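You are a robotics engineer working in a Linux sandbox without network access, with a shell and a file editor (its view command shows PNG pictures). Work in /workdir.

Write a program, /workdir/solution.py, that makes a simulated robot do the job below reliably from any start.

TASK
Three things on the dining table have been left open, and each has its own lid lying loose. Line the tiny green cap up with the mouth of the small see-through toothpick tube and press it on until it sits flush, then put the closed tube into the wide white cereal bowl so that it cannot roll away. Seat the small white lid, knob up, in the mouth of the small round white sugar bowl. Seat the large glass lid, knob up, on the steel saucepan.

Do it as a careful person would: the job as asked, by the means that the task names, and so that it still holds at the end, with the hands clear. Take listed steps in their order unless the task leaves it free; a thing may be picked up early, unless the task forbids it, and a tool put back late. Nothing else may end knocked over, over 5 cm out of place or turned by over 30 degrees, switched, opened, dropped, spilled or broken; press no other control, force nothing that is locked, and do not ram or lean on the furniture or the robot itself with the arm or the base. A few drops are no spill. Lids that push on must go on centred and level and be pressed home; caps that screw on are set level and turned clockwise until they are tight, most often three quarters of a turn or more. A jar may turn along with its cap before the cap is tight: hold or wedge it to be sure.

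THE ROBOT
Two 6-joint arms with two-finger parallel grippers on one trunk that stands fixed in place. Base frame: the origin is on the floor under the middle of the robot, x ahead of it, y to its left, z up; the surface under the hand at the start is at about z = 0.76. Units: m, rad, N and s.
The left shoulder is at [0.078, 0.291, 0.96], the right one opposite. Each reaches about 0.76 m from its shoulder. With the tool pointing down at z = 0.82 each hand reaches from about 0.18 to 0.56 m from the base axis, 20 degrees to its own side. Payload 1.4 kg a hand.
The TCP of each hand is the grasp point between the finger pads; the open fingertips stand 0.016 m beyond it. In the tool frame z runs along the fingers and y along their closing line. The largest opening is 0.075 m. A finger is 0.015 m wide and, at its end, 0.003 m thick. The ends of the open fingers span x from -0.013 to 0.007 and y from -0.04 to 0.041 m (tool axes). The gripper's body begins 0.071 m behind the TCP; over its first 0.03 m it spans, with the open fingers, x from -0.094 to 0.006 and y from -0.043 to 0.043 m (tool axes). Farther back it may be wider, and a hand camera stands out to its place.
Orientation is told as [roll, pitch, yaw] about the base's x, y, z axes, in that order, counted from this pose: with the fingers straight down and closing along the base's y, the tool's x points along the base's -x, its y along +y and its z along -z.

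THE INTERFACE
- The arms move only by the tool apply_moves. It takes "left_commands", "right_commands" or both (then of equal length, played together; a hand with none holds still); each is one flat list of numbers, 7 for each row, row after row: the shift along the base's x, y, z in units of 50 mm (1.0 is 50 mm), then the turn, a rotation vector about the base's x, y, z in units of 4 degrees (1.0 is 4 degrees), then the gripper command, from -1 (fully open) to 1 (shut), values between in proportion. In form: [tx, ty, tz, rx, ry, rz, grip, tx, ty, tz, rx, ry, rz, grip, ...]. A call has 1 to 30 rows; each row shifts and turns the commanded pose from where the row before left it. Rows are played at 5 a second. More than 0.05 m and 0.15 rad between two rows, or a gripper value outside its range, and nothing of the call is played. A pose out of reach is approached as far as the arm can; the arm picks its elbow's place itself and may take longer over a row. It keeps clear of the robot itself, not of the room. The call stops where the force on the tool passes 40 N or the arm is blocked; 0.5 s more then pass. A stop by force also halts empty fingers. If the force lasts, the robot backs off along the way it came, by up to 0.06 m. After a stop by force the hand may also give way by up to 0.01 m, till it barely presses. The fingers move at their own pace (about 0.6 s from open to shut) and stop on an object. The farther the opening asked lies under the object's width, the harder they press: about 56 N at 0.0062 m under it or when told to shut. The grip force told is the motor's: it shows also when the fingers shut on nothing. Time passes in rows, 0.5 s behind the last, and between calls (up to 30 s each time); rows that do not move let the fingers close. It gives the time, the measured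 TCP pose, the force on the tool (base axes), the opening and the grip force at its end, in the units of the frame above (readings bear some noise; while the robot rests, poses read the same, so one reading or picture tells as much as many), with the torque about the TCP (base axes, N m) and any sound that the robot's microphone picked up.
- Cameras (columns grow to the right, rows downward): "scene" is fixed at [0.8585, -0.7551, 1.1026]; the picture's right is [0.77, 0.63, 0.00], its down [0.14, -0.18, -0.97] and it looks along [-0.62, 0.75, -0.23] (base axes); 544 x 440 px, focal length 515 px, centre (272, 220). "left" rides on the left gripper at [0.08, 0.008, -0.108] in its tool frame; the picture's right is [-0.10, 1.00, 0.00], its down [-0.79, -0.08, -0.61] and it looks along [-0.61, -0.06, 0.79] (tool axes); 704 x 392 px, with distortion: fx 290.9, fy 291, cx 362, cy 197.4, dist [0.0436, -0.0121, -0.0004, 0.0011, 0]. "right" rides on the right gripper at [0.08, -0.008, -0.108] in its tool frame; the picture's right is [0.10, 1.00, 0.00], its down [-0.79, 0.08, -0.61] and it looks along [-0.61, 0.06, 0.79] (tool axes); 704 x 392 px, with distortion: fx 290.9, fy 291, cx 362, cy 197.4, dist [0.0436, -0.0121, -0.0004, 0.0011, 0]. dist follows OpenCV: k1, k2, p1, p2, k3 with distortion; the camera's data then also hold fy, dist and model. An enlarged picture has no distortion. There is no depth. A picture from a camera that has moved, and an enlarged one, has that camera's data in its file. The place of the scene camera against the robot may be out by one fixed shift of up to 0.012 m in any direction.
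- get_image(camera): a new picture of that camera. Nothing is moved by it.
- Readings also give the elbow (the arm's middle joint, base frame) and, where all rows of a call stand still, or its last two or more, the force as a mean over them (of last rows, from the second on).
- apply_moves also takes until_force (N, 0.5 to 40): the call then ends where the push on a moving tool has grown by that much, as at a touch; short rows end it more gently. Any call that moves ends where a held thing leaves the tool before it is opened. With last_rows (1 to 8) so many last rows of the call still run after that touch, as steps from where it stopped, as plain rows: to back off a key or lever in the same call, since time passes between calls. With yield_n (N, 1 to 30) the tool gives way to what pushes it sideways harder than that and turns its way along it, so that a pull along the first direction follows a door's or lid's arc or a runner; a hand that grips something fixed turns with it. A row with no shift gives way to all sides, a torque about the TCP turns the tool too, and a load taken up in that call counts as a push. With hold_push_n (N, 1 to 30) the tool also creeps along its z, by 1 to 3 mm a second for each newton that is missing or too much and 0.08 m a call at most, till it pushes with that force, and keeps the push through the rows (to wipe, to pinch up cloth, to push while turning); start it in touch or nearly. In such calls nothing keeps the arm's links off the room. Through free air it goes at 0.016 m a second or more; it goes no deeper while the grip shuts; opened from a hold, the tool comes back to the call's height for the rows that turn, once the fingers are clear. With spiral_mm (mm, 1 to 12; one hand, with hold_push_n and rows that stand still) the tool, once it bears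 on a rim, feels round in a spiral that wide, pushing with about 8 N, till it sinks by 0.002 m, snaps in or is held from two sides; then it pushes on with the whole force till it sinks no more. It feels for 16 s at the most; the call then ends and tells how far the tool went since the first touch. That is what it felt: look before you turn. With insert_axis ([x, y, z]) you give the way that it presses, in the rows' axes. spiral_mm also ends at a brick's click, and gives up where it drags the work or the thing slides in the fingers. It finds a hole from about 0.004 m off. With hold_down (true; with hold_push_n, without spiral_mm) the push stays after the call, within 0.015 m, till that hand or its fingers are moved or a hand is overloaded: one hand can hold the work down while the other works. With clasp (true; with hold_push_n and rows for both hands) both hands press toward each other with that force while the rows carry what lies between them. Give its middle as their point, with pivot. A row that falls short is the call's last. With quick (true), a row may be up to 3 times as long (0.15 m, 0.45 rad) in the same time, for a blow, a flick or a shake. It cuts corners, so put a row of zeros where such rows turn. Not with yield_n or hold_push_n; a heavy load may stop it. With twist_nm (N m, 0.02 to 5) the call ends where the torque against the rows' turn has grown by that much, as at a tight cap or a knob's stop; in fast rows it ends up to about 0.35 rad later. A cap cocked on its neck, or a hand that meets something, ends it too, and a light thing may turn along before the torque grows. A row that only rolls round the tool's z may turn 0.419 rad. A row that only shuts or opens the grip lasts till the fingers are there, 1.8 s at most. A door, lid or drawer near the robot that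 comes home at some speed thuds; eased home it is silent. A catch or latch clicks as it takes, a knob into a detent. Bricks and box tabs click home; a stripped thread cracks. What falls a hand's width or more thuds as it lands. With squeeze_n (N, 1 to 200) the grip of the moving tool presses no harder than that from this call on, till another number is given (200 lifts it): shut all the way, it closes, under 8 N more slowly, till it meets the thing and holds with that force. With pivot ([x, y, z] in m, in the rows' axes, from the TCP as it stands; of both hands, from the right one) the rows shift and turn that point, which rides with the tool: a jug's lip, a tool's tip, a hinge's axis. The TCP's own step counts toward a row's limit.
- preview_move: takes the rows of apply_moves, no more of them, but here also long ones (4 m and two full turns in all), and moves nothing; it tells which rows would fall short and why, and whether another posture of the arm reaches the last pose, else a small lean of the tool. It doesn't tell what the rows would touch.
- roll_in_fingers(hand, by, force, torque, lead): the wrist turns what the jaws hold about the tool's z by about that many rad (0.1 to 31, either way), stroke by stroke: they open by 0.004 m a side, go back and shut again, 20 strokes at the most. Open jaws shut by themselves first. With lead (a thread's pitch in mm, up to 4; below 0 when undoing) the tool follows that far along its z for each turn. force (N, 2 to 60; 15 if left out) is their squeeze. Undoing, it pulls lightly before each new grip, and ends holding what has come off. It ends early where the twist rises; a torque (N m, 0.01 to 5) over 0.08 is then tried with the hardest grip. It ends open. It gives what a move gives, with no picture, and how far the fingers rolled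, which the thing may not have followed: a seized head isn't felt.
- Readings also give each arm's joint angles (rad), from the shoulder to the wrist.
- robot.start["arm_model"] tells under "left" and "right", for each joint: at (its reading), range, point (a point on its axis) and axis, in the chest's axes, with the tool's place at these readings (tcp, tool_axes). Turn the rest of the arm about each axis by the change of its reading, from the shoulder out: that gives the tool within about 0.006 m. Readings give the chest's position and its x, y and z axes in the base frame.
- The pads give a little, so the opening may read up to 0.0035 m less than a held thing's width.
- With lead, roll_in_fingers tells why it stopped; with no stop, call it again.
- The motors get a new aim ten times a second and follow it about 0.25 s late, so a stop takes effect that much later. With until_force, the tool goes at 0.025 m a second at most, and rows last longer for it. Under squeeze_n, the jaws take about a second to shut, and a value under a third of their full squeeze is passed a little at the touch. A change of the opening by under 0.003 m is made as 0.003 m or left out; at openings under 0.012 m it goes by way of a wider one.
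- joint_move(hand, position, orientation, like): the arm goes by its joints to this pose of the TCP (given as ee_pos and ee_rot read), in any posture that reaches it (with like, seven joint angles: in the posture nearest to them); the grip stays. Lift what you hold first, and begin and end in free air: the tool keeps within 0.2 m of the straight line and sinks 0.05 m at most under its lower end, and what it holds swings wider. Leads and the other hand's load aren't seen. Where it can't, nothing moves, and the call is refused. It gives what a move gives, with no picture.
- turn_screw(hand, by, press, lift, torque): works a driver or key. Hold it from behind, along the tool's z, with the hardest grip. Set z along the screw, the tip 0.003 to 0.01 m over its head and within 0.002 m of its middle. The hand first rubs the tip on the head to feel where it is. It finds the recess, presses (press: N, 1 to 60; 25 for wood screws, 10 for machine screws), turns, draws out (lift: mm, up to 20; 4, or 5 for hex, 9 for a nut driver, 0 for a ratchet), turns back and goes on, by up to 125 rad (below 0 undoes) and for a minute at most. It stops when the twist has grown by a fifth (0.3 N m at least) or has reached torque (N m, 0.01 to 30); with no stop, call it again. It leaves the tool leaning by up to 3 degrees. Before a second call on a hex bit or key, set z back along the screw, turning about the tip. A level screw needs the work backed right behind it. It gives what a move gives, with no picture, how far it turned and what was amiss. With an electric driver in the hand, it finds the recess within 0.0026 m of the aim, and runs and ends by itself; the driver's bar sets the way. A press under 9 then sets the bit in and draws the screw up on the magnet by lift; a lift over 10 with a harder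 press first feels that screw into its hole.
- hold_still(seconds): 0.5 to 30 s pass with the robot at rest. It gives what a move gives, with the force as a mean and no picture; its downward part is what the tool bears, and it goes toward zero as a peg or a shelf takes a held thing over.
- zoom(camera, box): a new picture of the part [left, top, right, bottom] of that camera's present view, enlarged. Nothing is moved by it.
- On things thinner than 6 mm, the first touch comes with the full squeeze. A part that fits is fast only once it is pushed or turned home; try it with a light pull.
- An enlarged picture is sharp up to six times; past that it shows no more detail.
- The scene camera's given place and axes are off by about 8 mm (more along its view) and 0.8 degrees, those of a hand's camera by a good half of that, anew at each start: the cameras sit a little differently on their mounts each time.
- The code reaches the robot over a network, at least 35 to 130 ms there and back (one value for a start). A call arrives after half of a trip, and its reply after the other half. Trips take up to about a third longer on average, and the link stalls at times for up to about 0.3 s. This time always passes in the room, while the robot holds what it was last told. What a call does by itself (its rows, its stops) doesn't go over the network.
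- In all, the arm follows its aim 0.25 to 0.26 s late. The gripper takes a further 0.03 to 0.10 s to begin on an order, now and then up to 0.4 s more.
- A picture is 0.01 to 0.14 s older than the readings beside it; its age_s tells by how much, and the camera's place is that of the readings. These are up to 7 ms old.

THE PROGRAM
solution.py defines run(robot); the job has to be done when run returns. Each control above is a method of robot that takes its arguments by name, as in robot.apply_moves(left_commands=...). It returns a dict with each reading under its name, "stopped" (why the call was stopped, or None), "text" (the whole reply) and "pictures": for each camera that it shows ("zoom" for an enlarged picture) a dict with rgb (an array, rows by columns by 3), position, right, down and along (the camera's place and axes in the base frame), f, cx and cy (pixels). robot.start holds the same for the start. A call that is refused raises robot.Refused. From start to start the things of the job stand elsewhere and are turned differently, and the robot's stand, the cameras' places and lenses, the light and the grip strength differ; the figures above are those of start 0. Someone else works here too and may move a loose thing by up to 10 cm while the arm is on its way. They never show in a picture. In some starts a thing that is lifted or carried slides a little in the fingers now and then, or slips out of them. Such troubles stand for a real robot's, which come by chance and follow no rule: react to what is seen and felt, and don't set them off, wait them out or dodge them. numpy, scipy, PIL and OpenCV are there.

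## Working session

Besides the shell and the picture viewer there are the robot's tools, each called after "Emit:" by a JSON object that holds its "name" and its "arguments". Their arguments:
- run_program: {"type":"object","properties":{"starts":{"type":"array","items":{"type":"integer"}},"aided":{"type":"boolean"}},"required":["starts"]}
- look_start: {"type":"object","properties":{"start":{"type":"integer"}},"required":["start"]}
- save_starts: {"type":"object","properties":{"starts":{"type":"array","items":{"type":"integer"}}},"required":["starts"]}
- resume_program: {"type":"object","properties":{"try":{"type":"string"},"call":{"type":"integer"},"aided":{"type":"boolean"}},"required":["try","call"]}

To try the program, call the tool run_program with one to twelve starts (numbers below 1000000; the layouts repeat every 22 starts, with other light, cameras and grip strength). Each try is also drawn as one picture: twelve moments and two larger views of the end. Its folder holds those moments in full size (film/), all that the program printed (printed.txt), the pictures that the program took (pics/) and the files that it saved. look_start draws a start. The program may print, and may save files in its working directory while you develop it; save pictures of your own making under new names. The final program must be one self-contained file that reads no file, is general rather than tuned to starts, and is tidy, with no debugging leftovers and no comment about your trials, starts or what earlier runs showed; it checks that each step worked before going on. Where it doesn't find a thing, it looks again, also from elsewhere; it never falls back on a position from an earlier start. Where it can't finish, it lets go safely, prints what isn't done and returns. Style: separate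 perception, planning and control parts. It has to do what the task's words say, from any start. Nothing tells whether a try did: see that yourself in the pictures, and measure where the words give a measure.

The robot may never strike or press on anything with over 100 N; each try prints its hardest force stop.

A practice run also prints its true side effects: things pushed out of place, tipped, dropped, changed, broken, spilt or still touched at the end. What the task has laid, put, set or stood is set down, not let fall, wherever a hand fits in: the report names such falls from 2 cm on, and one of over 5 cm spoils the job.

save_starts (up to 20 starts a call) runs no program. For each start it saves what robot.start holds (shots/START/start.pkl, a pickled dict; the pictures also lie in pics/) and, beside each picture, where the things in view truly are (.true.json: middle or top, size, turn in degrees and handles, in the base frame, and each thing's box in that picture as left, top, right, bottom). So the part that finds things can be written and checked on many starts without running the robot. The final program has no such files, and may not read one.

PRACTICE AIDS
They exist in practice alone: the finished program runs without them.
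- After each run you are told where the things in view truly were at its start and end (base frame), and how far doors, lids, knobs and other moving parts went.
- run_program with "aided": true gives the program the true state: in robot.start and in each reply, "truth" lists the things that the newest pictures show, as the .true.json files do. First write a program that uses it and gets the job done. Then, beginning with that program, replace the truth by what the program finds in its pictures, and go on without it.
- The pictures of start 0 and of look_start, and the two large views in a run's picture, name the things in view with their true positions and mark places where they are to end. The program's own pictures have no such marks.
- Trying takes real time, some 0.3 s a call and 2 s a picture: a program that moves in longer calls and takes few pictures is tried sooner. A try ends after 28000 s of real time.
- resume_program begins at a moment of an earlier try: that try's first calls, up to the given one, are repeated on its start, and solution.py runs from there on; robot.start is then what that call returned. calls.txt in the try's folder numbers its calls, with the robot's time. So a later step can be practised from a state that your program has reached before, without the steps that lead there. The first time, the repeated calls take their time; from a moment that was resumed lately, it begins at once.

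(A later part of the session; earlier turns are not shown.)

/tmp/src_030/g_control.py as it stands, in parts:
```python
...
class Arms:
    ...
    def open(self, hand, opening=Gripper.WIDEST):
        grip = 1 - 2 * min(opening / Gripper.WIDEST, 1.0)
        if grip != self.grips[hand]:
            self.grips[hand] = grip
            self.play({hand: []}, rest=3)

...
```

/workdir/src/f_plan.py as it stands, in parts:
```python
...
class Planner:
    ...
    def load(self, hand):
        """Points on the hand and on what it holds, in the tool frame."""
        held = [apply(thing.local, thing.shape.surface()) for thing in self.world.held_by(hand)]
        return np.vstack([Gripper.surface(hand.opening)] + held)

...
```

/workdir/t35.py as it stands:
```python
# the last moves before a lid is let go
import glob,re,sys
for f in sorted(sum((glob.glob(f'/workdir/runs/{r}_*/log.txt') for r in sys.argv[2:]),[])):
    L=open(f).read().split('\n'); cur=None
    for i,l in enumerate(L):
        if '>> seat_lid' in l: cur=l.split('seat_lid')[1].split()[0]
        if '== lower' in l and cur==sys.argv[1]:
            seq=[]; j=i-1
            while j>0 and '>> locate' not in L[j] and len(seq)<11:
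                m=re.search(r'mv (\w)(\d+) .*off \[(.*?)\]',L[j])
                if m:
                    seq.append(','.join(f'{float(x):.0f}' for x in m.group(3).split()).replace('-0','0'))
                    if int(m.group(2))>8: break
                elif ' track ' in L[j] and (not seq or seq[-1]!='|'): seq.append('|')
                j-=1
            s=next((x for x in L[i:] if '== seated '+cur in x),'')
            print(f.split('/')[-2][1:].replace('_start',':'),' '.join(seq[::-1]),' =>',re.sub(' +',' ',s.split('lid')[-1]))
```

Emit:
{"name": "run_program", "arguments": {"starts": [287,309,331,353,223,231,238,239,222,224,225,226]}}

```text
start 287: the program ran to its end; ended at 352 s after 167 calls; force stops 0; side effects: none; picture: runs/033_start287/film.png
truly, at the start (base frame, m): sugar bowl lid middle [0.529, -0.14, 0.778], turned -9.0 degrees; sugar bowl middle [0.691, -0.2, 0.792], turned -160.0 degrees; toothpick tube middle [0.625, 0.0, 0.77], turned 90.0 degrees; cereal bowl middle [0.75, -0.031, 0.794], turned 95.0 degrees; saucepan lid middle [0.474, 0.249, 0.789], turned 32.0 degrees; saucepan middle [0.73, 0.314, 0.809], turned 90.0 degrees; lid middle [0.6, 0.09, 0.769], turned 90.0 degrees
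truly, at the end (base frame, m): sugar bowl lid middle [0.689, -0.2, 0.836], turned 14.0 degrees; sugar bowl middle [0.689, -0.2, 0.792], turned -161.0 degrees; toothpick tube middle [0.757, -0.035, 0.779], turned 63.0 degrees; cereal bowl middle [0.75, -0.031, 0.794], turned 95.0 degrees; saucepan lid middle [0.729, 0.23, 0.875], turned 72.0 degrees; saucepan middle [0.729, 0.313, 0.809], turned 90.0 degrees
All done.

start 309: the program ran to its end; ended at 411 s after 199 calls; force stops 0; side effects: none; picture: runs/033_start309/film.png
truly, at the start (base frame, m): sugar bowl lid middle [0.529, -0.14, 0.778], turned -9.0 degrees; sugar bowl middle [0.691, -0.2, 0.792], turned -160.0 degrees; toothpick tube middle [0.625, 0.0, 0.77], turned 90.0 degrees; cereal bowl middle [0.75, -0.031, 0.794], turned 95.0 degrees; saucepan lid middle [0.474, 0.249, 0.789], turned 32.0 degrees; saucepan middle [0.73, 0.314, 0.809], turned 90.0 degrees; lid middle [0.6, 0.09, 0.769], turned 90.0 degrees
truly, at the end (base frame, m): sugar bowl lid middle [0.691, -0.2, 0.836], turned 14.0 degrees; sugar bowl middle [0.69, -0.2, 0.792], turned -161.0 degrees; cereal bowl middle [0.75, -0.031, 0.794], turned 95.0 degrees; saucepan lid middle [0.729, 0.229, 0.876], turned 77.0 degrees; saucepan middle [0.73, 0.314, 0.809], turned 90.0 degrees
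All done.

start 331: the program ran to its end; ended at 410 s after 196 calls; force stops 0; side effects: none; picture: runs/033_start331/film.png
truly, at the start (base frame, m): sugar bowl lid middle [0.529, -0.14, 0.778], turned -9.0 degrees; sugar bowl middle [0.691, -0.2, 0.792], turned -160.0 degrees; toothpick tube middle [0.625, -0.001, 0.77], turned 90.0 degrees; cereal bowl middle [0.75, -0.031, 0.794], turned 95.0 degrees; saucepan lid middle [0.474, 0.249, 0.789], turned 32.0 degrees; saucepan middle [0.73, 0.313, 0.809], turned 90.0 degrees; lid middle [0.6, 0.09, 0.769], turned 90.0 degrees
truly, at the end (base frame, m): sugar bowl lid middle [0.691, -0.2, 0.836], turned 14.0 degrees; sugar bowl middle [0.69, -0.2, 0.792], turned -161.0 degrees; cereal bowl middle [0.75, -0.031, 0.794], turned 95.0 degrees; saucepan lid middle [0.729, 0.229, 0.876], turned 77.0 degrees; saucepan middle [0.73, 0.313, 0.809], turned 90.0 degrees
All done.

start 353: the program ran to its end; ended at 351 s after 172 calls; force stops 0; side effects: none; picture: runs/033_start353/film.png
truly, at the start (base frame, m): sugar bowl lid middle [0.529, -0.14, 0.778], turned -9.0 degrees; sugar bowl middle [0.691, -0.2, 0.792], turned -160.0 degrees; toothpick tube middle [0.625, 0.0, 0.77], turned 90.0 degrees; cereal bowl middle [0.75, -0.031, 0.794], turned 95.0 degrees; saucepan lid middle [0.474, 0.249, 0.789], turned 32.0 degrees; saucepan middle [0.73, 0.314, 0.809], turned 90.0 degrees; lid middle [0.6, 0.09, 0.769], turned 90.0 degrees
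truly, at the end (base frame, m): sugar bowl lid middle [0.69, -0.2, 0.836], turned 14.0 degrees; sugar bowl middle [0.691, -0.2, 0.792], turned -160.0 degrees; cereal bowl middle [0.75, -0.031, 0.794], turned 95.0 degrees; saucepan lid middle [0.728, 0.23, 0.876], turned -13.0 degrees; saucepan middle [0.729, 0.314, 0.809], turned 90.0 degrees
All done.

start 223: the program ran to its end; ended at 412 s after 200 calls; force stops 0; side effects: none; picture: runs/033_start223/film.png
truly, at the start (base frame, m): sugar bowl lid middle [0.513, -0.09, 0.778], turned -104.0 degrees; sugar bowl middle [0.702, -0.194, 0.792], turned 102.0 degrees; toothpick tube middle [0.575, -0.001, 0.77], turned 90.0 degrees; cereal bowl middle [0.68, -0.01, 0.794], turned 90.0 degrees; saucepan lid middle [0.422, 0.258, 0.789], turned 86.0 degrees; saucepan middle [0.68, 0.313, 0.809], turned 90.0 degrees; lid middle [0.55, 0.09, 0.769], turned 90.0 degrees
truly, at the end (base frame, m): sugar bowl lid middle [0.702, -0.194, 0.836], turned -96.0 degrees; sugar bowl middle [0.702, -0.194, 0.792], turned 102.0 degrees; toothpick tube middle [0.682, -0.01, 0.779], turned 63.0 degrees; cereal bowl middle [0.68, -0.01, 0.794], turned 90.0 degrees; saucepan lid middle [0.68, 0.229, 0.876], turned 129.0 degrees; saucepan middle [0.68, 0.313, 0.809], turned 90.0 degrees
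Trouble: the sugar lid slipped out of the fingers
Trouble: the sugar lid slipped out of the fingers
All done.

start 231: the program ran to its end; ended at 363 s after 201 calls; force stops 0; side effects: none; picture: runs/033_start231/film.png
truly, at the start (base frame, m): sugar bowl lid middle [0.494, -0.134, 0.778], turned -119.0 degrees; sugar bowl middle [0.636, -0.258, 0.792], turned -56.0 degrees; toothpick tube middle [0.575, -0.001, 0.77], turned 90.0 degrees; cereal bowl middle [0.699, -0.014, 0.794], turned 180.0 degrees; saucepan lid middle [0.403, 0.117, 0.789], turned 79.0 degrees; saucepan middle [0.68, 0.313, 0.809], turned 90.0 degrees; lid middle [0.55, 0.09, 0.769], turned 90.0 degrees
truly, at the end (base frame, m): sugar bowl lid middle [0.637, -0.258, 0.836], turned -97.0 degrees; sugar bowl middle [0.636, -0.258, 0.792], turned -56.0 degrees; toothpick tube middle [0.696, -0.011, 0.779], turned 64.0 degrees; cereal bowl middle [0.699, -0.014, 0.794], turned 180.0 degrees; saucepan lid middle [0.682, 0.23, 0.875], turned 131.0 degrees; saucepan middle [0.68, 0.313, 0.809], turned 90.0 degrees
Trouble: the glass lid doesn't sit right
All done.

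start 238: the program ran to its end; ended at 550 s after 274 calls; force stops 0; side effects: none; picture: runs/033_start238/film.png
truly, at the start (base frame, m): sugar bowl lid middle [0.55, -0.236, 0.778], turned -21.0 degrees; sugar bowl middle [0.667, -0.161, 0.792], turned -3.0 degrees; toothpick tube middle [0.575, -0.001, 0.77], turned 90.0 degrees; cereal bowl middle [0.68, -0.01, 0.794], turned 90.0 degrees; saucepan lid middle [0.387, 0.295, 0.789], turned 77.0 degrees; saucepan middle [0.68, 0.313, 0.809], turned 90.0 degrees; lid middle [0.55, 0.09, 0.769], turned 90.0 degrees
truly, at the end (base frame, m): sugar bowl lid middle [0.668, -0.161, 0.836], turned -44.0 degrees; sugar bowl middle [0.667, -0.161, 0.792], turned -3.0 degrees; toothpick tube middle [0.683, -0.004, 0.779], turned 85.0 degrees; cereal bowl middle [0.68, -0.009, 0.794], turned 90.0 degrees; saucepan lid middle [0.68, 0.231, 0.875], turned 17.0 degrees; saucepan middle [0.68, 0.314, 0.809], turned 90.0 degrees
Trouble: the cap won't go home
Trouble: the cap won't catch on the neck
All done.

start 239: the program ran to its end; ended at 327 s after 169 calls; force stops 0; side effects: none; picture: runs/033_start239/film.png
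truly, at the start (base frame, m): sugar bowl lid middle [0.52, -0.26, 0.778], turned 90.0 degrees; sugar bowl middle [0.535, -0.146, 0.792], turned 12.0 degrees; toothpick tube middle [0.575, -0.051, 0.77], turned 90.0 degrees; cereal bowl middle [0.68, -0.06, 0.794], turned 90.0 degrees; saucepan lid middle [0.434, 0.293, 0.789], turned -79.0 degrees; saucepan middle [0.68, 0.263, 0.809], turned 90.0 degrees; lid middle [0.55, 0.04, 0.769], turned 90.0 degrees
truly, at the end (base frame, m): sugar bowl lid middle [0.535, -0.145, 0.836], turned 105.0 degrees; sugar bowl middle [0.535, -0.146, 0.792], turned 12.0 degrees; toothpick tube middle [0.688, -0.05, 0.779], turned -124.0 degrees; cereal bowl middle [0.68, -0.06, 0.794], turned 90.0 degrees; saucepan lid middle [0.68, 0.179, 0.876], turned -131.0 degrees; saucepan middle [0.68, 0.263, 0.809], turned 90.0 degrees
All done.

start 222: the program ran to its end; ended at 319 s after 176 calls; force stops 0; side effects: none; picture: runs/033_start222/film.png
truly, at the start (base frame, m): sugar bowl lid middle [0.391, -0.123, 0.778], turned 54.0 degrees; sugar bowl middle [0.625, -0.208, 0.792], turned 174.0 degrees; toothpick tube middle [0.475, 0.049, 0.77], turned 90.0 degrees; cereal bowl middle [0.58, 0.04, 0.794], turned 90.0 degrees; saucepan lid middle [0.297, 0.252, 0.789], turned -171.0 degrees; saucepan middle [0.58, 0.363, 0.809], turned 90.0 degrees; lid middle [0.45, 0.14, 0.769], turned 90.0 degrees; lid middle [0.55, -0.705, 0.997], turned 90.0 degrees; orange flask middle [0.55, -0.705, 0.884], turned 90.0 degrees
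truly, at the end (base frame, m): sugar bowl lid middle [0.624, -0.209, 0.836], turned 78.0 degrees; sugar bowl middle [0.624, -0.209, 0.792], turned 173.0 degrees; toothpick tube middle [0.585, 0.032, 0.793], turned 63.0 degrees; cereal bowl middle [0.58, 0.04, 0.794], turned 90.0 degrees; saucepan lid middle [0.581, 0.28, 0.875], turned -89.0 degrees; saucepan middle [0.58, 0.363, 0.809], turned 90.0 degrees; lid middle [0.55, -0.705, 0.997], turned 90.0 degrees; lid middle [0.585, 0.032, 0.813], turned 56.0 degrees
Trouble: the sugar lid isn't where it was
All done.

start 224: the program ran to its end; ended at 305 s after 181 calls; force stops 0; side effects: none; picture: runs/033_start224/film.png
truly, at the start (base frame, m): sugar bowl lid middle [0.483, -0.141, 0.778], turned -162.0 degrees; sugar bowl middle [0.613, -0.265, 0.792], turned -174.0 degrees; toothpick tube middle [0.525, -0.001, 0.77], turned 90.0 degrees; cereal bowl middle [0.63, -0.01, 0.794], turned 90.0 degrees; saucepan lid middle [0.417, 0.307, 0.789], turned -95.0 degrees; saucepan middle [0.63, 0.313, 0.809], turned 90.0 degrees; lid middle [0.5, 0.09, 0.769], turned 90.0 degrees; lid middle [0.6, -0.755, 0.997], turned 90.0 degrees
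truly, at the end (base frame, m): sugar bowl lid middle [0.614, -0.266, 0.836], turned -139.0 degrees; sugar bowl middle [0.613, -0.265, 0.792], turned -174.0 degrees; toothpick tube middle [0.638, -0.012, 0.779], turned 71.0 degrees; cereal bowl middle [0.63, -0.01, 0.794], turned 90.0 degrees; saucepan lid middle [0.629, 0.231, 0.876], turned -51.0 degrees; saucepan middle [0.63, 0.313, 0.809], turned 90.0 degrees
All done.

start 225: the program ran to its end; ended at 437 s after 212 calls; force stops 0; side effects: none; picture: runs/033_start225/film.png
truly, at the start (base frame, m): sugar bowl lid middle [0.437, -0.338, 0.778], turned 15.0 degrees; sugar bowl middle [0.661, -0.392, 0.792], turned -10.0 degrees; toothpick tube middle [0.525, -0.101, 0.77], turned 90.0 degrees; cereal bowl middle [0.648, -0.099, 0.794], turned -180.0 degrees; saucepan lid middle [0.372, 0.094, 0.789], turned 180.0 degrees; saucepan middle [0.63, 0.213, 0.809], turned 90.0 degrees; lid middle [0.5, -0.01, 0.769], turned 90.0 degrees
truly, at the end (base frame, m): sugar bowl lid middle [0.662, -0.392, 0.836], turned -37.0 degrees; sugar bowl middle [0.661, -0.392, 0.792], turned -10.0 degrees; toothpick tube middle [0.647, -0.099, 0.779], turned 56.0 degrees; cereal bowl middle [0.648, -0.099, 0.794], turned -180.0 degrees; saucepan lid middle [0.631, 0.129, 0.876], turned 161.0 degrees; saucepan middle [0.63, 0.213, 0.809], turned 90.0 degrees
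Trouble: the glass lid slipped out of the fingers
Trouble: the glass lid slipped out of the fingers
All done.

start 226: the program ran to its end; ended at 422 s after 235 calls; force stops 0; side effects: none; picture: runs/033_start226/film.png
truly, at the start (base frame, m): sugar bowl lid middle [0.35, -0.129, 0.778], turned 102.0 degrees; sugar bowl middle [0.563, -0.239, 0.792], turned 132.0 degrees; toothpick tube middle [0.475, 0.049, 0.77], turned 90.0 degrees; cereal bowl middle [0.58, 0.04, 0.794], turned 90.0 degrees; saucepan lid middle [0.332, 0.264, 0.789], turned -6.0 degrees; saucepan middle [0.58, 0.363, 0.809], turned 90.0 degrees; lid middle [0.45, 0.14, 0.769], turned 90.0 degrees
truly, at the end (base frame, m): sugar bowl lid middle [0.563, -0.239, 0.836], turned 80.0 degrees; sugar bowl middle [0.563, -0.238, 0.792], turned 132.0 degrees; toothpick tube middle [0.59, 0.037, 0.793], turned 106.0 degrees; cereal bowl middle [0.58, 0.04, 0.794], turned 90.0 degrees; saucepan lid middle [0.581, 0.279, 0.875], turned 61.0 degrees; saucepan middle [0.58, 0.363, 0.809], turned 90.0 degrees; lid middle [0.59, 0.037, 0.813], turned 101.0 degrees; lid middle [0.55, -0.705, 0.997], turned 90.0 degrees
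Trouble: the sugar lid doesn't sit right
Trouble: the sugar lid doesn't sit right
All done.
```

```bash
cd /workdir && for s in 309 331 353; do ./lg 033_start$s "_accept . closed tube|== lower|== cap_gap" 120 | head -3; done; python3 t35.py sugar 033 | grep False; python3 t35.py glass 033 | grep False; ./lg 033_start238 ">> (line_up|hook|slide_on|press_home|put_down)|== rim|TROUBLE|cap_gap| l[0-9].* r[0-9]" 140 0 170
```

```text
[75 144.7] == cap_gap left closed tube -> 0.0005 
[86 168.3] == lower left T[726 -18 829]z[0.85 -0.41 -0.34] -> False 
[121 244.1] #134 _accept r closed tube OK f1752 q[0.77] c0.45 at [737 -30 778] ax [-0.88 0.47 0.03]
[79 142.5] == cap_gap left closed tube -> 0.0003 
[91 164.3] == lower left T[721 -16 832]z[0.85 -0.41 -0.34] -> False 
[127 249.1] #132 _accept r closed tube OK f1727 q[0.72] c0.42 at [738 -32 779] ax [-0.88 0.47 0.03]
[66 133.1] == cap_gap left closed tube -> 0.0008 
[77 154.2] == lower left T[721 -16 830]z[0.85 -0.41 -0.34] -> False 
[97 194.5] #97 _accept r closed tube OK f1752 q[0.79] c0.47 at [740 -26 779] ax [-0.87 0.49 0.03]
33:226 1,-1,2 | 1,0,4 | 0,0,-2 | 0,0,-1 0,0,0 0,0,0 0,0,4 3,0,6  =>  False [-1.4 -0.9 3. ] 6.5
33:226 1,1,2 | 0,0,3 | 1,0,0 | 0,-1,1 -1,0,-1 0,1,2 2,0,5 6,1,8  =>  False [1.8 2.3 3. ] 6.5
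33:231 | 1,1,3 | 2,0,3 | -1,0,-1 1,-1,1 0,0,0 1,-1,3 2,1,4 4,0,7  =>  False [-9.7 -1.6 0.3] 1.0
[66 191.5] >> line_up
[84 220.3] == rim -> [-8.018 0.343 11.714] 
[88 225.2] == rim -> [0.733 -0.253 12.071] 
[92 229.4] == rim -> [-4.804 -0.115 6.153] 
[92 229.4] >> hook
[95 234.5] == rim -> [-1.059 3.243 -3.436] 
[104 245.7] == rim -> [0.72 0.024 -1.477] 
[104 245.7] >> slide_on
[108 255.0] == rim -> [-1.663 0.143 -19.613] 
[108 255.0] >> press_home
[110 259.3] mv l9 [506 38 819] F[1 9 3] o21.3 r9 [521 -3 810] F[-3 -10 -5] o19.8 
[112 261.8] mv l9 [505 37 819] F[2 12 3] o21.3 r9 [521 -2 810] F[-2 -12 -6] o19.8 
[113 263.9] mv l8 [506 40 819] F[3 0 0] o21.3 r8 [520 -9 809] F[-1 -1 -1] o19.8 
[114 265.9] !! TROUBLE in press_home the cap won't go home
[114 265.9] >> line_up
[125 284.1] == rim -> [-5.386 1.108 13.22 ] 
[129 287.4] == rim -> [-3.467 0.174 7.805] 
[129 287.4] >> hook
[132 291.9] == rim -> [1.012 1.387 -5.2 ] 
[140 302.9] == rim -> [1.361 3.934 -5.504] 
[149 315.7] == rim -> [0.712 0.721 -4.497] 
[156 327.7] !! TROUBLE in hook the cap won't catch on the neck
[156 327.7] >> line_up
[166 342.9] == rim -> [-4.719 1.445 12.204] 
[170 346.6] == rim -> [-4.254 0.483 6.588] 
[170 346.6] >> hook
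```

```bash
cd /workdir && ./lg 033_start238 . 175 64 160 | grep -v "track . \(cereal\|sugar\|sauce\|glass\)" | sed 's/^\[\([0-9]*\) [0-9.]*\]/\1/' | awk '$1>=84 && $1<=157' | grep -v "mv r[0-9] .*off" | cut -c1-150 | head -70;  python3 show.py 033_start309 134 >/dev/null; cp v/a.png v/a1.png; python3 show.py 033_start331 132; cp v/a.png v/a2.png; python3 show.py 033_start353 97; python3 -c "
import cv2,numpy as np
t=[cv2.resize(cv2.imread(f'v/{n}.png')[:392,:704],None,fx=.6,fy=.6,interpolation=cv2.INTER_AREA) for n in ('a1','a2','a')]
cv2.imwrite('v/b.png',np.hstack(t))"
```

```text
84 #108 track l cap OK f602 q[0.89 0.89] c0.49 in [-0.1 0.1 -0.7] 10.0 at [500 53 827] ax [-0.36 0.84 0.41]
84 #109 track l tube MISS f602 q[0.29 0.29] c0.60 
84 == rim -> [-8.018 0.343 11.714] 
85 mv l4 [498 65 832] F[1 0 2] o21.3 off [-1 0.9 -0.7] 0.7
86 mv l2 [500 65 833] F[2 1 2] o21.3 off [1 0.1 0.3] 0.5
87 #110 track r tube OK f933 q[0.76] c0.56 in [0 0 0] 0.0 at [510 12 809] ax [0.02 0.94 0.33]
87 #111 track r cap OK f933 q[0.61 0.55] c0.39 in [-4.3 -1.2 5.3] 3.5 at [506 53 825] ax [-0.42 0.83 0.37]
88 #112 track l cap OK f556 q[0.96 0.18] c0.49 in [-0.3 -2.4 -1.8] 1.5 at [505 50 826] ax [-0.42 0.82 0.39]
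88 #113 track l tube MISS f556 q[0.28 0.26] c0.63 
88 == rim -> [0.733 -0.253 12.071] 
89 mv l3 [495 59 833] F[3 0 -2] o21.3 off [0 0.1 -1 ] 0.1
90 mv l2 [495 58 833] F[3 0 -3] o21.3 off [-0.7 -1 -0.3] 0.1
91 #114 track r tube OK f941 q[0.78] c0.56 in [0 0 0] 0.0 at [508 9 809] ax [0.01 0.93 0.36]
91 #115 track r cap OK f941 q[0.59 0.59] c0.33 in [-0.5 -0.5 1 ] 0.2 at [499 44 825] ax [-0.43 0.79 0.43]
92 #116 track l cap OK f605 q[0.96] c0.50 in [0 0 -0.3] 0.2 at [500 44 826] ax [-0.43 0.79 0.43]
92 #117 track l tube MISS f605 q[0.24 0.2 ] c0.37 
92 == rim -> [-4.804 -0.115 6.153] 
92 >> hook
93 mv l12 [499 51 826] F[-2 0 3] o21.3 off [-3 0.5 -3.2] 0.4
94 #118 track r tube OK f1025 q[0.8 0.8] c0.50 in [0 0 0] 0.0 at [508 9 809] ax [0.01 0.93 0.36]
95 #119 track l cap OK f655 q[0.96 0.96] c0.49 in [0 0 -0.2] 0.1 at [503 37 818] ax [-0.42 0.79 0.44]
95 #120 track l tube MISS f655 q[0.43 0.31] c0.28 
95 == rim -> [-1.059 3.243 -3.436] 
96 mv l5 [496 61 835] F[3 -3 -4] o21.3 off [-0.3 -0.6 0.7] 0.2
97 #121 track r tube OK f925 q[0.78] c0.56 in [0 0 0] 0.0 at [509 10 808] ax [0.01 0.93 0.36]
97 #122 track r cap OK f925 q[0.59 0.59] c0.37 in [-0.6 -1 0 ] 0.0 at [501 47 826] ax [-0.43 0.79 0.44]
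98 #123 track l cap OK f590 q[0.96] c0.50 in [0 0 -0.1] 0.0 at [501 46 826] ax [-0.43 0.79 0.44]
98 #124 track l tube MISS f590 q[0.28 0.22] c0.47 
99 mv l3 [496 57 833] F[-2 0 3] o21.3 off [-1.3 -1.7 -0.4] 0.7
100 mv l3 [498 59 835] F[2 0 -2] o21.3 off [1.1 -0.3 1.3] 0.2
101 mv l3 [495 59 834] F[-2 0 3] o21.3 off [-1.6 -0.7 0.3] 0.3
102 mv l9 [502 54 828] F[-3 0 3] o21.3 off [-0.8 0.6 0.1] 0.2
103 #125 track r tube OK f981 q[0.81 0.81] c0.49 in [0 0 0] 0.0 at [509 10 808] ax [0.01 0.93 0.36]
104 #126 track l cap OK f631 q[0.95 0.95] c0.50 in [0 0 -0.1] 0.0 at [506 39 820] ax [-0.43 0.79 0.44]
104 #127 track l tube MISS f631 q[0.35 0.26] c0.30 1.0s
104 == rim -> [0.72 0.024 -1.477] 
104 >> slide_on
105 mv l30 [509 42 819] F[-4 1 3] o21.3 off [-3.2 -1.8 -1.2] 0.4
106 mv l1 [509 42 819] F[-3 1 2] o21.3 
107 #128 track r tube OK f1064 q[0.79 0.79] c0.32 in [0 0 0] 0.0 at [509 10 808] ax [0.01 0.93 0.36]
108 #129 track l cap OK f833 q[0.85 0.85] c0.35 in [0 -0.1 0 ] 0.6 at [507 23 813] ax [0.02 0.94 0.35]
108 #130 track l tube MISS f833 q[0.33 0.31] c0.29 1.0s
108 == rim -> [-1.663 0.143 -19.613] 
108 >> press_home
109 preview_move ['every row is in reach']
110 mv l9 [506 38 819] F[1 9 3] o21.3 r9 [521 -3 810] F[-3 -10 -5] o19.8 
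111 preview_move ['every row is in reach']
112 mv l9 [505 37 819] F[2 12 3] o21.3 r9 [521 -2 810] F[-2 -12 -6] o19.8 
113 mv l8 [506 40 819] F[3 0 0] o21.3 r8 [520 -9 809] F[-1 -1 -1] o19.8 
113 == press_together left right -> None 
114 mv l7 [506 78 834] F[4 -2 -4] o21.3 off [-0.1 -0.4 0.9] 0.2
114 !! TROUBLE in press_home the cap won't go home
114 >> stow_tube closed tube cereal bowl
114 >> fetch_both
114 >> locate tube cap
114 >> locate tube cap
114 >> locate tube cap
114 >> locate tube cap
114 >> line_up
114 == meeting tube cap -> [T[467 -43 812]z[0.02 0.79 -0.62],T[490 54 850]z[0.33 -0.59 -0.74]] 
115 mv l15 [453 138 832] F[3 -1 -3] o21.3 off [-1.4 0.4 -1 ] 0.1
116 mv r15 [482 -45 809] F[6 2 -2] o19.8 off [4 1.2 -1.9] 0.4
117 mv l15 [492 63 850] F[-5 2 1] o21.3 off [-4.5 0.4 -1.5] 0.3
118 #131 track r tube OK f876 q[0.72 0.72] c0.56 in [0 0 -0] 0.0 at [476 -21 810] ax [0.32 0.88 0.34]
118 #132 track r cap OK f876 q[0.6 0.6] c0.55 in [1.2 -3.4 2.5] 9.2 at [490 48 838] ax [-0.16 0.7 0.69]
119 #133 track l cap OK f515 q[0.69 0.69] c0.49 in [0.1 -0.7 1.2] 2.0 at [491 48 837] ax [-0.14 0.72 0.68]
119 #134 track l tube MISS f515 q[0.26 0.26] c0.69 
120 mv l6 [490 44 850] F[-6 2 1] o21.3 off [-3.4 -0.3 1.1] 0.4
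121 #135 track r tube OK f869 q[0.72] c0.56 in [0 0 0] 0.0 at [477 -23 811] ax [0.33 0.88 0.33]
121 #136 track r cap OK f869 q[0.7 0.7] c0.49 in [-0.8 -0.8 1.2] 0.3 at [487 28 836] ax [-0.03 0.78 0.62]
```

View /workdir/v/b.png

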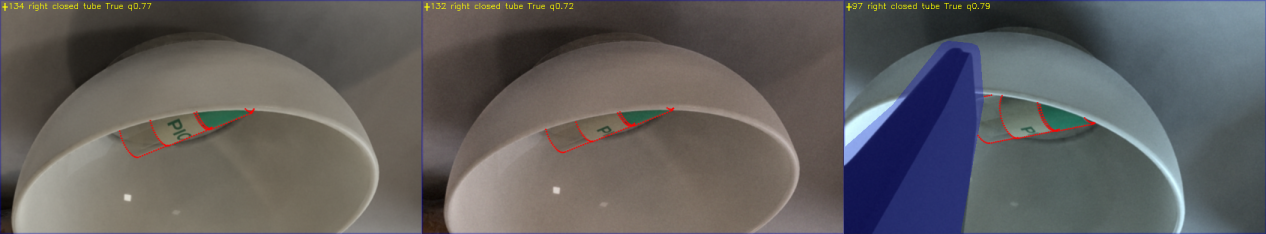

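```bash
cd /workdir && ./lg 033_start238 "#(9[0-9]|10[0-9]) " 150 | sed 's/^\[\([0-9]*\) [0-9.]*\]/\1/' | tail -16; python3 show.py 033_start238 s=0.6 107 109 111 113 117 130
```

```text
74 #94 track r tube OK f850 q[0.73] c0.56 in [0 0 0] 0.0 at [518 16 808] ax [0 0.94 0.34]
74 #95 track r cap OK f850 q[0.56 0.42] c0.40 in [-16.7 -5.7 5.7] 0.0 at [515 93 837] ax [-0.45 0.79 0.43]
75 #96 track l cap OK f515 q[0.95] c0.50 in [0 0 0.1] 0.1 at [515 93 838] ax [-0.45 0.79 0.43]
75 #97 track l tube MISS f515 q[0.23 0.21] c0.60 
77 #98 track r tube OK f904 q[0.74] c0.56 in [0 0 0] 0.0 at [511 14 810] ax [0 0.94 0.35]
77 #99 track r cap MISS f904 q[0.38 0.35] c0.43 
78 #100 track l cap OK f520 q[0.97] c0.50 in [0 0 0] 0.0 at [501 67 832] ax [-0.44 0.79 0.42]
78 #101 track l tube MISS f520 q[0.22 0.19] c0.68 
80 #102 track r tube OK f889 q[0.75] c0.56 in [0 0 0] 0.0 at [511 15 810] ax [0 0.94 0.35]
80 #103 track r cap OK f889 q[0.79 0.78] c0.31 in [-2.9 -0.8 3.4] 9.1 at [492 71 832] ax [-0.56 0.69 0.45]
81 #104 track l cap OK f527 q[0.7 0.7] c0.49 in [-0.1 -1.1 0 ] 3.9 at [493 71 832] ax [-0.52 0.73 0.44]
81 #105 track l tube MISS f527 q[0.24 0.23] c0.63 
83 #106 track r tube OK f933 q[0.77] c0.55 in [0 0 0] 0.0 at [510 11 809] ax [0.01 0.94 0.34]
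83 #107 track r cap OK f933 q[0.74 0.74] c0.33 in [0.6 0.7 -0.2] 6.0 at [500 53 826] ax [-0.51 0.74 0.44]
84 #108 track l cap OK f602 q[0.89 0.89] c0.49 in [-0.1 0.1 -0.7] 10.0 at [500 53 827] ax [-0.36 0.84 0.41]
84 #109 track l tube MISS f602 q[0.29 0.29] c0.60 
```

View /workdir/v/a.png

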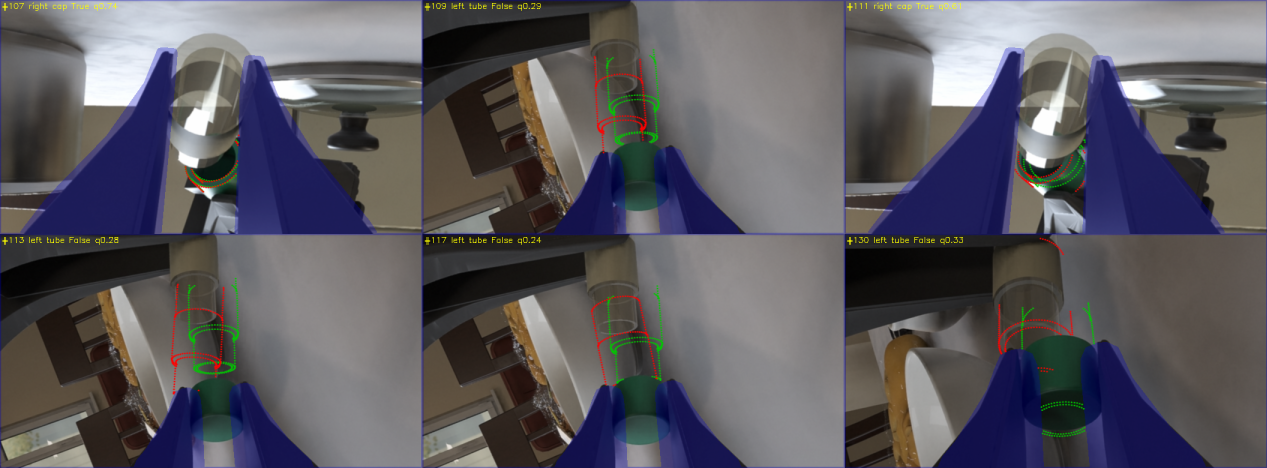

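```bash
cd /workdir && cat > t49.py <<'E'
# looks across between the hands, in each line-up
import glob,re,pickle,sys,os
for d in sorted(sum((glob.glob(f'/workdir/runs/{r}_*') for r in sys.argv[1:]),[])):
    rec=pickle.load(open(d+'/rec.pkl','rb'))['rec']; s=''; bad=0
    for i,r in enumerate(rec):
        th=r['before']['things']
        if r['kind']=='track' and r['thing'] in('cap','tube') and th['cap'][0] and th['tube'][0] and th[r['thing']][0]!=r['side']:
            q=int(r['fit'][1]*100) if r['fit'] else 0
            s+=f" {r['thing'][0] if r['ok'] else '-'+r['thing'][0]}{q}"; bad+=not r['ok']
    if bad>1 or any(int(x[1:])<60 for x in s.split()[:2] if x[0]!='-'): print(os.path.basename(d)[1:].replace('_start',':'),s[:150])
E
python3 t49.py 023 024 028 029 030 033
```

```text
24:114  c82 t58 c85 t60 c83 t63 c84 t60 c82 t66 c76 t65
28:133  c79 t51 c87 t64 c73 t59 c79 t57 t60 t77
29:205  c94 t59 c87 t64 c88 t70 c89 t69 c80 t69 t68 -t36
29:211  c88 t58 c87 t68 c73 t69 c88 t64 c75 t68 c64 t64
30:265  c94 t58 t63 c72 t55 t56 c71 t56 t57 t66
33:238  -c43 -t24 c56 -t23 -c37 -t21 c78 -t24 c74 -t29 c61 -t27 c59 -t23 -t43 c59 -t27 -t35 -t32 c60 -t25 c69 -t17 c69 -t18 c62 -t17 -t20 c57 -t17 -t25 c67 -
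33:239  c89 t57 c88 t60 c84 t64 c87 t64 c92 t62 c87 t61 c81 t69 t64
```

```bash
cd /workdir; ls; wc -l src/*.py; cat mkx.sh; ls exp
```

```text
ba.py
camerr.pkl
cat.py
crop.py
dev.py
ed.py
exp
fuzz.py
lg
lib.py
log.txt
mk.sh
mkf.py
mkx.sh
mont.py
pics
replay.py
runs
shots
show.py
sm
solution.py
src
start0
t1.py
t10.py
t11.py
t12.py
t13.py
t14.py
t15.py
t16.py
t17.py
t18.py
t19.py
t2.py
t20.py
t21.py
t22.py
t23.py
t24.py
t25.py
t26.py
t27.py
t28.py
t29.py
t3.py
t30.py
t31.py
t32.py
t33.py
t34.py
t35.py
t36.py
t37.py
t38.py
t39.py
t4.py
t40.py
t41.py
t42.py
t43.py
t44.py
t45.py
t46.py
t47.py
t48.py
t49.py
t5.py
t6.py
t7.py
t8.py
t9.py
tab.py
unused.py
v
   132 src/a_geo.py
   274 src/b_models.py
   239 src/c_vision.py
   267 src/d_world.py
   271 src/e_eyes.py
   401 src/f_plan.py
   176 src/g_control.py
    86 src/geo.py
   527 src/h_job.py
   136 src/vis0.py
  2509 total
#!/bin/bash
# mkx.sh [extra files]: solution + logging hooks;  RES="'012_start3',41,'code'" for resuming
cd /workdir; (cat src/[a-h]_*.py "$@"; [ -n "$RES" ] && echo "RESUME=($RES)"; cat exp/hooks.py) > solution.py
mkdir -p /tmp/smoke; cd /tmp/smoke; python3 -c "import runpy;runpy.run_path('/workdir/solution.py')" && echo built; python3 -m pyflakes /workdir/solution.py 2>/dev/null | grep -v "unused\|redefinition" | head
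base0.py
e1.py
e2.py
e3.py
e4.py
e5.py
e6.py
e7.py
e8.py
e9.py
faults.py
fr.py
hooks.py
lim.py
weak.py
x.py
```

```bash
cd /workdir; cat src/e_eyes.py
```

```text
# ---------------------------------------------------------------------------------------------------------------------
# Perception: looking for the things and keeping track of them
# ---------------------------------------------------------------------------------------------------------------------

Proposal = namedtuple("Proposal", "thing resting fit")


def quality_of(fit):
    return fit.quality if fit else 0.0


def merit_of(proposal):
    """A proposal's quality, marked down where little of the thing shows, and up for glass, whose lines are faint."""
    if not proposal:
        return 0.0
    glass = isinstance(proposal.thing.shape, GlassShape)
    return proposal.fit.quality - 0.25 * max(0.8 - proposal.fit.coverage, 0) + 0.06 * glass


def best_fit(fits):
    return max(fits, key=quality_of, default=None)


def in_work_area(point):
    return 0.15 < point[0] < 0.88 and abs(point[1]) < 0.62


class Eyes:
    """Takes pictures with the hands' cameras and brings the world up to date from them."""

    POOR, FAIR, GOOD = 0.36, 0.48, 0.68

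    def __init__(self, robot, world):
        self.robot, self.world = robot, world
        self.wide = {hand: View(robot.start["pictures"][side]) for side, hand in world.hands.items()}
        self.tip_views = dict.fromkeys(self.wide, 0)

    def take(self, hand, points=None, border=0.0):
        """A picture from the hand's camera: whole, or enlarged so as to show `points` and a border (m) round them."""
        wide = self.wide[hand]
        wide.pose, size = hand.camera, np.array(wide.valid.shape[::-1])
        if points is not None:
            pixels, pad = wide.project(points), border * wide.f[0] / max(np.mean(wide.depth(points)), 0.05)
            low, high = np.clip([pixels.min(axis=0) - pad, pixels.max(axis=0) + pad], 0, size)
            half = size / 2 * max(np.max((high - low) / size), 1 / 6)
            if half[0] < 0.42 * size[0]:
                middle = np.clip((low + high) / 2, half, size - half)
                box = [int(value) for value in np.r_[middle - half, middle + half]]
                return self._open(hand, self.robot.zoom(camera=hand.side, box=box)["pictures"]["zoom"])
        view = self._open(hand, self.robot.get_image(camera=hand.side)["pictures"][hand.side])
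        self.calibrate(hand, view)
        return view

    def _open(self, hand, picture):
        hand.reading = camera_pose(picture) @ inverse(hand.given_mount)
        return View(picture)

    def calibrate(self, hand, view):
        """Ties the camera to the tool by the ends of the open fingers, in the first few pictures that show them."""
        if self.tip_views[hand] >= 3 or hand.opening < Gripper.WIDEST - MM:
            return
        view.pose = hand.camera
        guesses = view.project(apply(hand.pose, Gripper.tips(hand.opening)))
        found = [finger_tip(view.lab[..., 0], guess) for guess in guesses]
        if all(tip is not None for tip in found) and self.world.observe_tips(hand, view, found):
            self.tip_views[hand] += 1

    def _aim(self, hand, view, thing):
        """Gives the view its camera's best known pose, and all that may hide the thing."""
        view.pose = hand.camera
        hulls = {other: [apply(other.pose, hull) for hull in Gripper.hulls(other.opening)] for other in self.wide}
        own = hulls.pop(hand)[:-2]
        view.hulls = [PLATE] + [hull for parts in hulls.values() for hull in parts]
        view.solids = [(other.shape, other.pose) for other in self.world.things.values()
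                       if other.sure and other is not thing]
        if thing.holder is hand and thing.small:
            view.hulls += own
            view.mask([], 0)
        else:
            view.mask(own, view.f[0] * (0.008 if self.tip_views[hand] else 0.03))

    def _fit(self, view, thing, start, covariance, spread):
        """A fit of the thing's contour that agrees with what is believed of its pose, or None."""
        fit = fit_contour(view, thing.shape, start, thing.pose, covariance, spread)
        if quality_of(fit) > self.POOR and surprise(thing.pose, fit.pose, covariance) < 4.5:
            return fit

    def _improve(self, view, thing, fit, covariance):
        """Fits anew from poses round a middling fit, whose contour may have caught on the wrong lines."""
        def best_of(starts):
            return best_fit([fit] + [self._fit(view, thing, start, covariance, 4) for start in starts])

        for _ in range(2):
            if thing.holder and quality_of(fit) < self.FAIR + 0.1:
                fit = best_of(tilts((fit or thing).pose, thing.holder.pose[:3, 3]))
        return best_of(neighbours(view, thing.shape, (fit or thing).pose)[4:])

    def _match(self, hand, view, thing):
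        """The best fit within the present uncertainty of the thing's pose."""
        shape, R, depth = thing.shape, thing.pose[:3, :3], view.depth(thing.middle)
        covariance = self.world.uncertainty(hand, thing)
        J = (view.pose[:3, :2].T @ R) @ np.hstack([np.eye(3), np.cross(np.eye(3), shape.middle).T])
        scatter = np.sqrt(np.linalg.eigvalsh(J @ covariance @ J.T)[-1]) * view.f[0] / depth
        starts = [(thing.pose, min(scatter, 4.0))]
        if scatter > 2.5:
            centre, reach = view.project(thing.middle), 3 * scatter + 4
            sizes, directions = np.linalg.eigh(covariance[3:5, 3:5])
            leans = [np.outer((-2, -1, 0, 1, 2) if size > 3 * DEG else 0, np.r_[size * direction, 0])
                     for size, direction in zip(np.sqrt(sizes), directions.T)]
            orientations = [R @ rotation(sum(pair)) for pair in itertools.product(*leans)]

            def place(pixels):
                rays = view.rays(pixels)
                return view.eye + rays * depth / (rays @ view.pose[:3, 2])[..., None]

            region = np.r_[centre - reach, centre + reach]
            starts += search_contour(view, shape, orientations, region, place, (0.95, 1, 1.05), 3)
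        fit = best_fit([self._fit(view, thing, start, covariance, 1.5 * spread) for start, spread in starts])
        if scatter > 2.5 and quality_of(fit) < self.GOOD and not thing.small:
            fit = self._improve(view, thing, fit, covariance)
        return fit if quality_of(fit) > self.FAIR else None

    def _shown(self, view, thing):
        """The share of the thing's contour that the view should show."""
        if view.depth(thing.middle) < 0.05:
            return 0.0
        points = view.contour(thing.shape, thing.pose)[0]
        return 1 - view.hidden(points).mean() if len(points) else 0.0

    def in_sight(self, hand, thing):
        """Whether enough of a thing should show to the hand's camera."""
        self._aim(hand, self.wide[hand], thing)
        return self._shown(self.wide[hand], thing) > (0.25 if thing.name in VESSELS else 0.35)

    def track(self, hand, view, thing):
        """Finds the thing about where it is believed to be, if need be after allowing for a slide or a nudge.
        Returns whether it was there."""
        self._aim(hand, view, thing)
        if self._shown(view, thing) < 0.2:
            return False
        fit = self._match(hand, view, thing)
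        if quality_of(fit) < self.GOOD:
            before = self.world.P.copy()
            self.world.loosen(thing)
            self.world.jolt(hand)
            wider = self._match(hand, view, thing)
            if quality_of(wider) > max(quality_of(fit), self.FAIR) + 0.06 and (thing.holder or wider.coverage > 0.33):
                fit = wider
            else:
                self.world.P = before
        if fit:
            self.world.observe(hand, thing, view, fit)
        return bool(fit)

    def _toned_right(self, view, thing, T):
        """Whether the darker parts of the thing at T would be about as light against the table as those of its kind."""
        def lightness(points):
            points = points[~view.hidden(points)]
            return view.sample(view.lab[..., 0], view.project(points)) if len(points) else np.zeros(0)

        r, z, low, high = thing.kind.tone
        around = np.array([level_direction(heading * DEG) for heading in range(0, 360, 10)])
        disc = np.vstack([around * r * share + UP * z for share in np.sqrt(np.linspace(0.02, 1, 12))]) * MM
        own, table = lightness(apply(T, disc)), lightness(apply(T, around * 1.5 * thing.shape.radius))
        return len(own) > 30 and len(table) > 3 and low <= np.percentile(own, 10) / np.percentile(table, 75) <= high

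    def propose(self, hand, view, thing, region=None, floor=TABLE):
        """The best match for a thing lying on a level, in the whole picture or a pixel region of it, or None."""
        shape, found = thing.shape, []
        before = thing.holder, thing.local, thing.sure, self.world.P.copy()
        self._aim(hand, view, thing)
        region = np.r_[0, 0, view.valid.shape[::-1]] if region is None else region
        scales = (0.92, 1, 1.08) if self.world.tilt_error(hand) > 1.5 * DEG else (1,)

        def consider(start, spread, rest):
            middle = view.on_level(view.project(apply(start, shape.middle)), floor + shape.resting_height(rest))
            resting = pose(rest, middle - rest @ shape.middle)
            self.world.rest(thing, resting, 0.03)
            fit = self._fit(view, thing, start, self.world.uncertainty(hand, thing), spread)
            likely = fit and fit.coverage > 0.4 and in_work_area(middle)
            if likely and (thing.small or self._toned_right(view, thing, fit.pose)):
                found.append(Proposal(thing, resting, fit))

        for height, rests in itertools.groupby(thing.kind.rests, lambda R: round(shape.resting_height(R), 4)):
            rests = list(rests)
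            place = functools.partial(view.on_level, z=floor + height)
            for start, blur in search_contour(view, shape, rests, region, place, scales, 6 if rests[1:] else 4):
                consider(start, 1.5 * blur, start[:3, :3])
        best = None
        while found and merit_of(max(found, key=merit_of)) > merit_of(best) + 0.02:
            best = max(found, key=merit_of)
            for start in neighbours(view, shape, best.fit.pose)[:4 if thing.small or best.fit.quality > 0.75 else None]:
                consider(start, 3, best.resting[:3, :3])
        thing.holder, thing.local, thing.sure, self.world.P = before
        return max(found, key=merit_of, default=None)

    def _accept(self, hand, view, proposal):
        self.world.rest(proposal.thing, proposal.resting, 0.03)
        self.world.observe(hand, proposal.thing, view, proposal.fit)

    def _place_taken(self, proposal):
        place, radius = proposal.resting[:3, 3], proposal.thing.shape.radius
        return any(level_distance(other.middle, place) < 0.75 * (other.shape.radius + radius)
                   for other in self.world.things.values() if other.sure and not other.small and not other.holder)

    def review(self, hand, view):
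        """Checks all the larger things that a whole picture should show, and seeks those that are missing."""
        large = [thing for thing in self.world.things.values() if not thing.small and not thing.holder]
        for thing in large:
            missed = thing.known and not self.track(hand, view, thing) and self._shown(view, thing) > 0.55
            if missed and thing.sure and not self.world.covered(thing):
                thing.sure, thing.strayed = False, np.linalg.norm(thing.middle - hand.pose[:3, 3]) < 0.35
        proposals = [self.propose(hand, view, thing) for thing in large if not thing.sure]
        for proposal in sorted(filter(None, proposals), key=merit_of, reverse=True):
            if merit_of(proposal) > self.FAIR + 0.08 and not self._place_taken(proposal):
                self._accept(hand, view, proposal)

    def _region(self, view, point, reach):
        centre, reach = view.project(point), reach * view.f[0] / view.depth(point)
        return np.r_[centre - reach, centre + reach]

    def likely_spots(self, hand, view, thing):
        """Where a whole picture may show a small thing: the spots of its colour that lie in free view."""
        self._aim(hand, view, thing)
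        spots = []
        for pixel in colour_spots(view, thing.kind.colour):
            floor = self.world.floor_under(view.on_level(pixel, TABLE + VESSEL_FLOOR + 0.011))
            spots.append(view.on_level(pixel, floor + 0.011))
        return [spot for spot in spots if in_work_area(spot) and not view.hidden(spot[None] + 0.008 * UP)[0]]

    def seek(self, hand, view, thing):
        """Seeks a small thing in enlarged pictures of the likeliest spots."""
        found = []
        for spot in self.likely_spots(hand, view, thing)[:5]:
            close = self.take(hand, spot[None], 1.7 * thing.shape.size)
            close.pose = hand.camera
            region = self._region(close, spot, 0.8 * thing.shape.size)
            found.append((close, self.propose(hand, close, thing, region, self.world.floor_under(spot))))
            if merit_of(found[-1][1]) > self.GOOD - 0.06:
                break
        close, proposal = max(found, key=lambda entry: merit_of(entry[1]), default=(None, None))
        if merit_of(proposal) > self.FAIR + 0.06:
            self._accept(hand, close, proposal)

    def glance(self, hand, *wanted):
        """Takes a whole picture, reviews it, and seeks the wanted small things that are missing."""
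        view = self.take(hand)
        self.review(hand, view)
        for thing in wanted:
            if thing.small and not thing.sure:
                self.seek(hand, view, thing)

    def inspect(self, hand, *things):
        """Takes a close picture of the things. Returns, for each, whether it was there."""
        view = self.take(hand, np.vstack([apply(thing.pose, thing.shape.surface()) for thing in things]), 0.01)
        return [self.track(hand, view, thing) for thing in things]

    def cap_gap(self, hand, closed):
        """How far (m) the cap stands off from flush on the closed tube, by a close picture; None if in doubt."""
        view = self.take(hand, apply(closed.pose, closed.shape.surface()), 0.01)
        self._aim(hand, view, closed)
        cap, tube, expected = KINDS["cap"].shape, KINDS["tube"].shape, ahead(closed.pose, CAP_HOME)
        top = fit_contour(view, cap, expected, expected, variances(MM, 2 * DEG), 8)
        if quality_of(top) > self.FAIR:
            view.solids.append((cap, top.pose))
            home, covariance = ahead(top.pose, -CAP_HOME), variances(np.array([1.5, 1.5, 3]) * MM, 2.5 * DEG)
            body = best_fit([fit_contour(view, tube, ahead(home, -gap * MM), home, covariance, 8) for gap in range(5)])
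            if quality_of(body) > self.FAIR:
                return (inverse(body.pose) @ top.pose)[2, 3] - CAP_HOME
```

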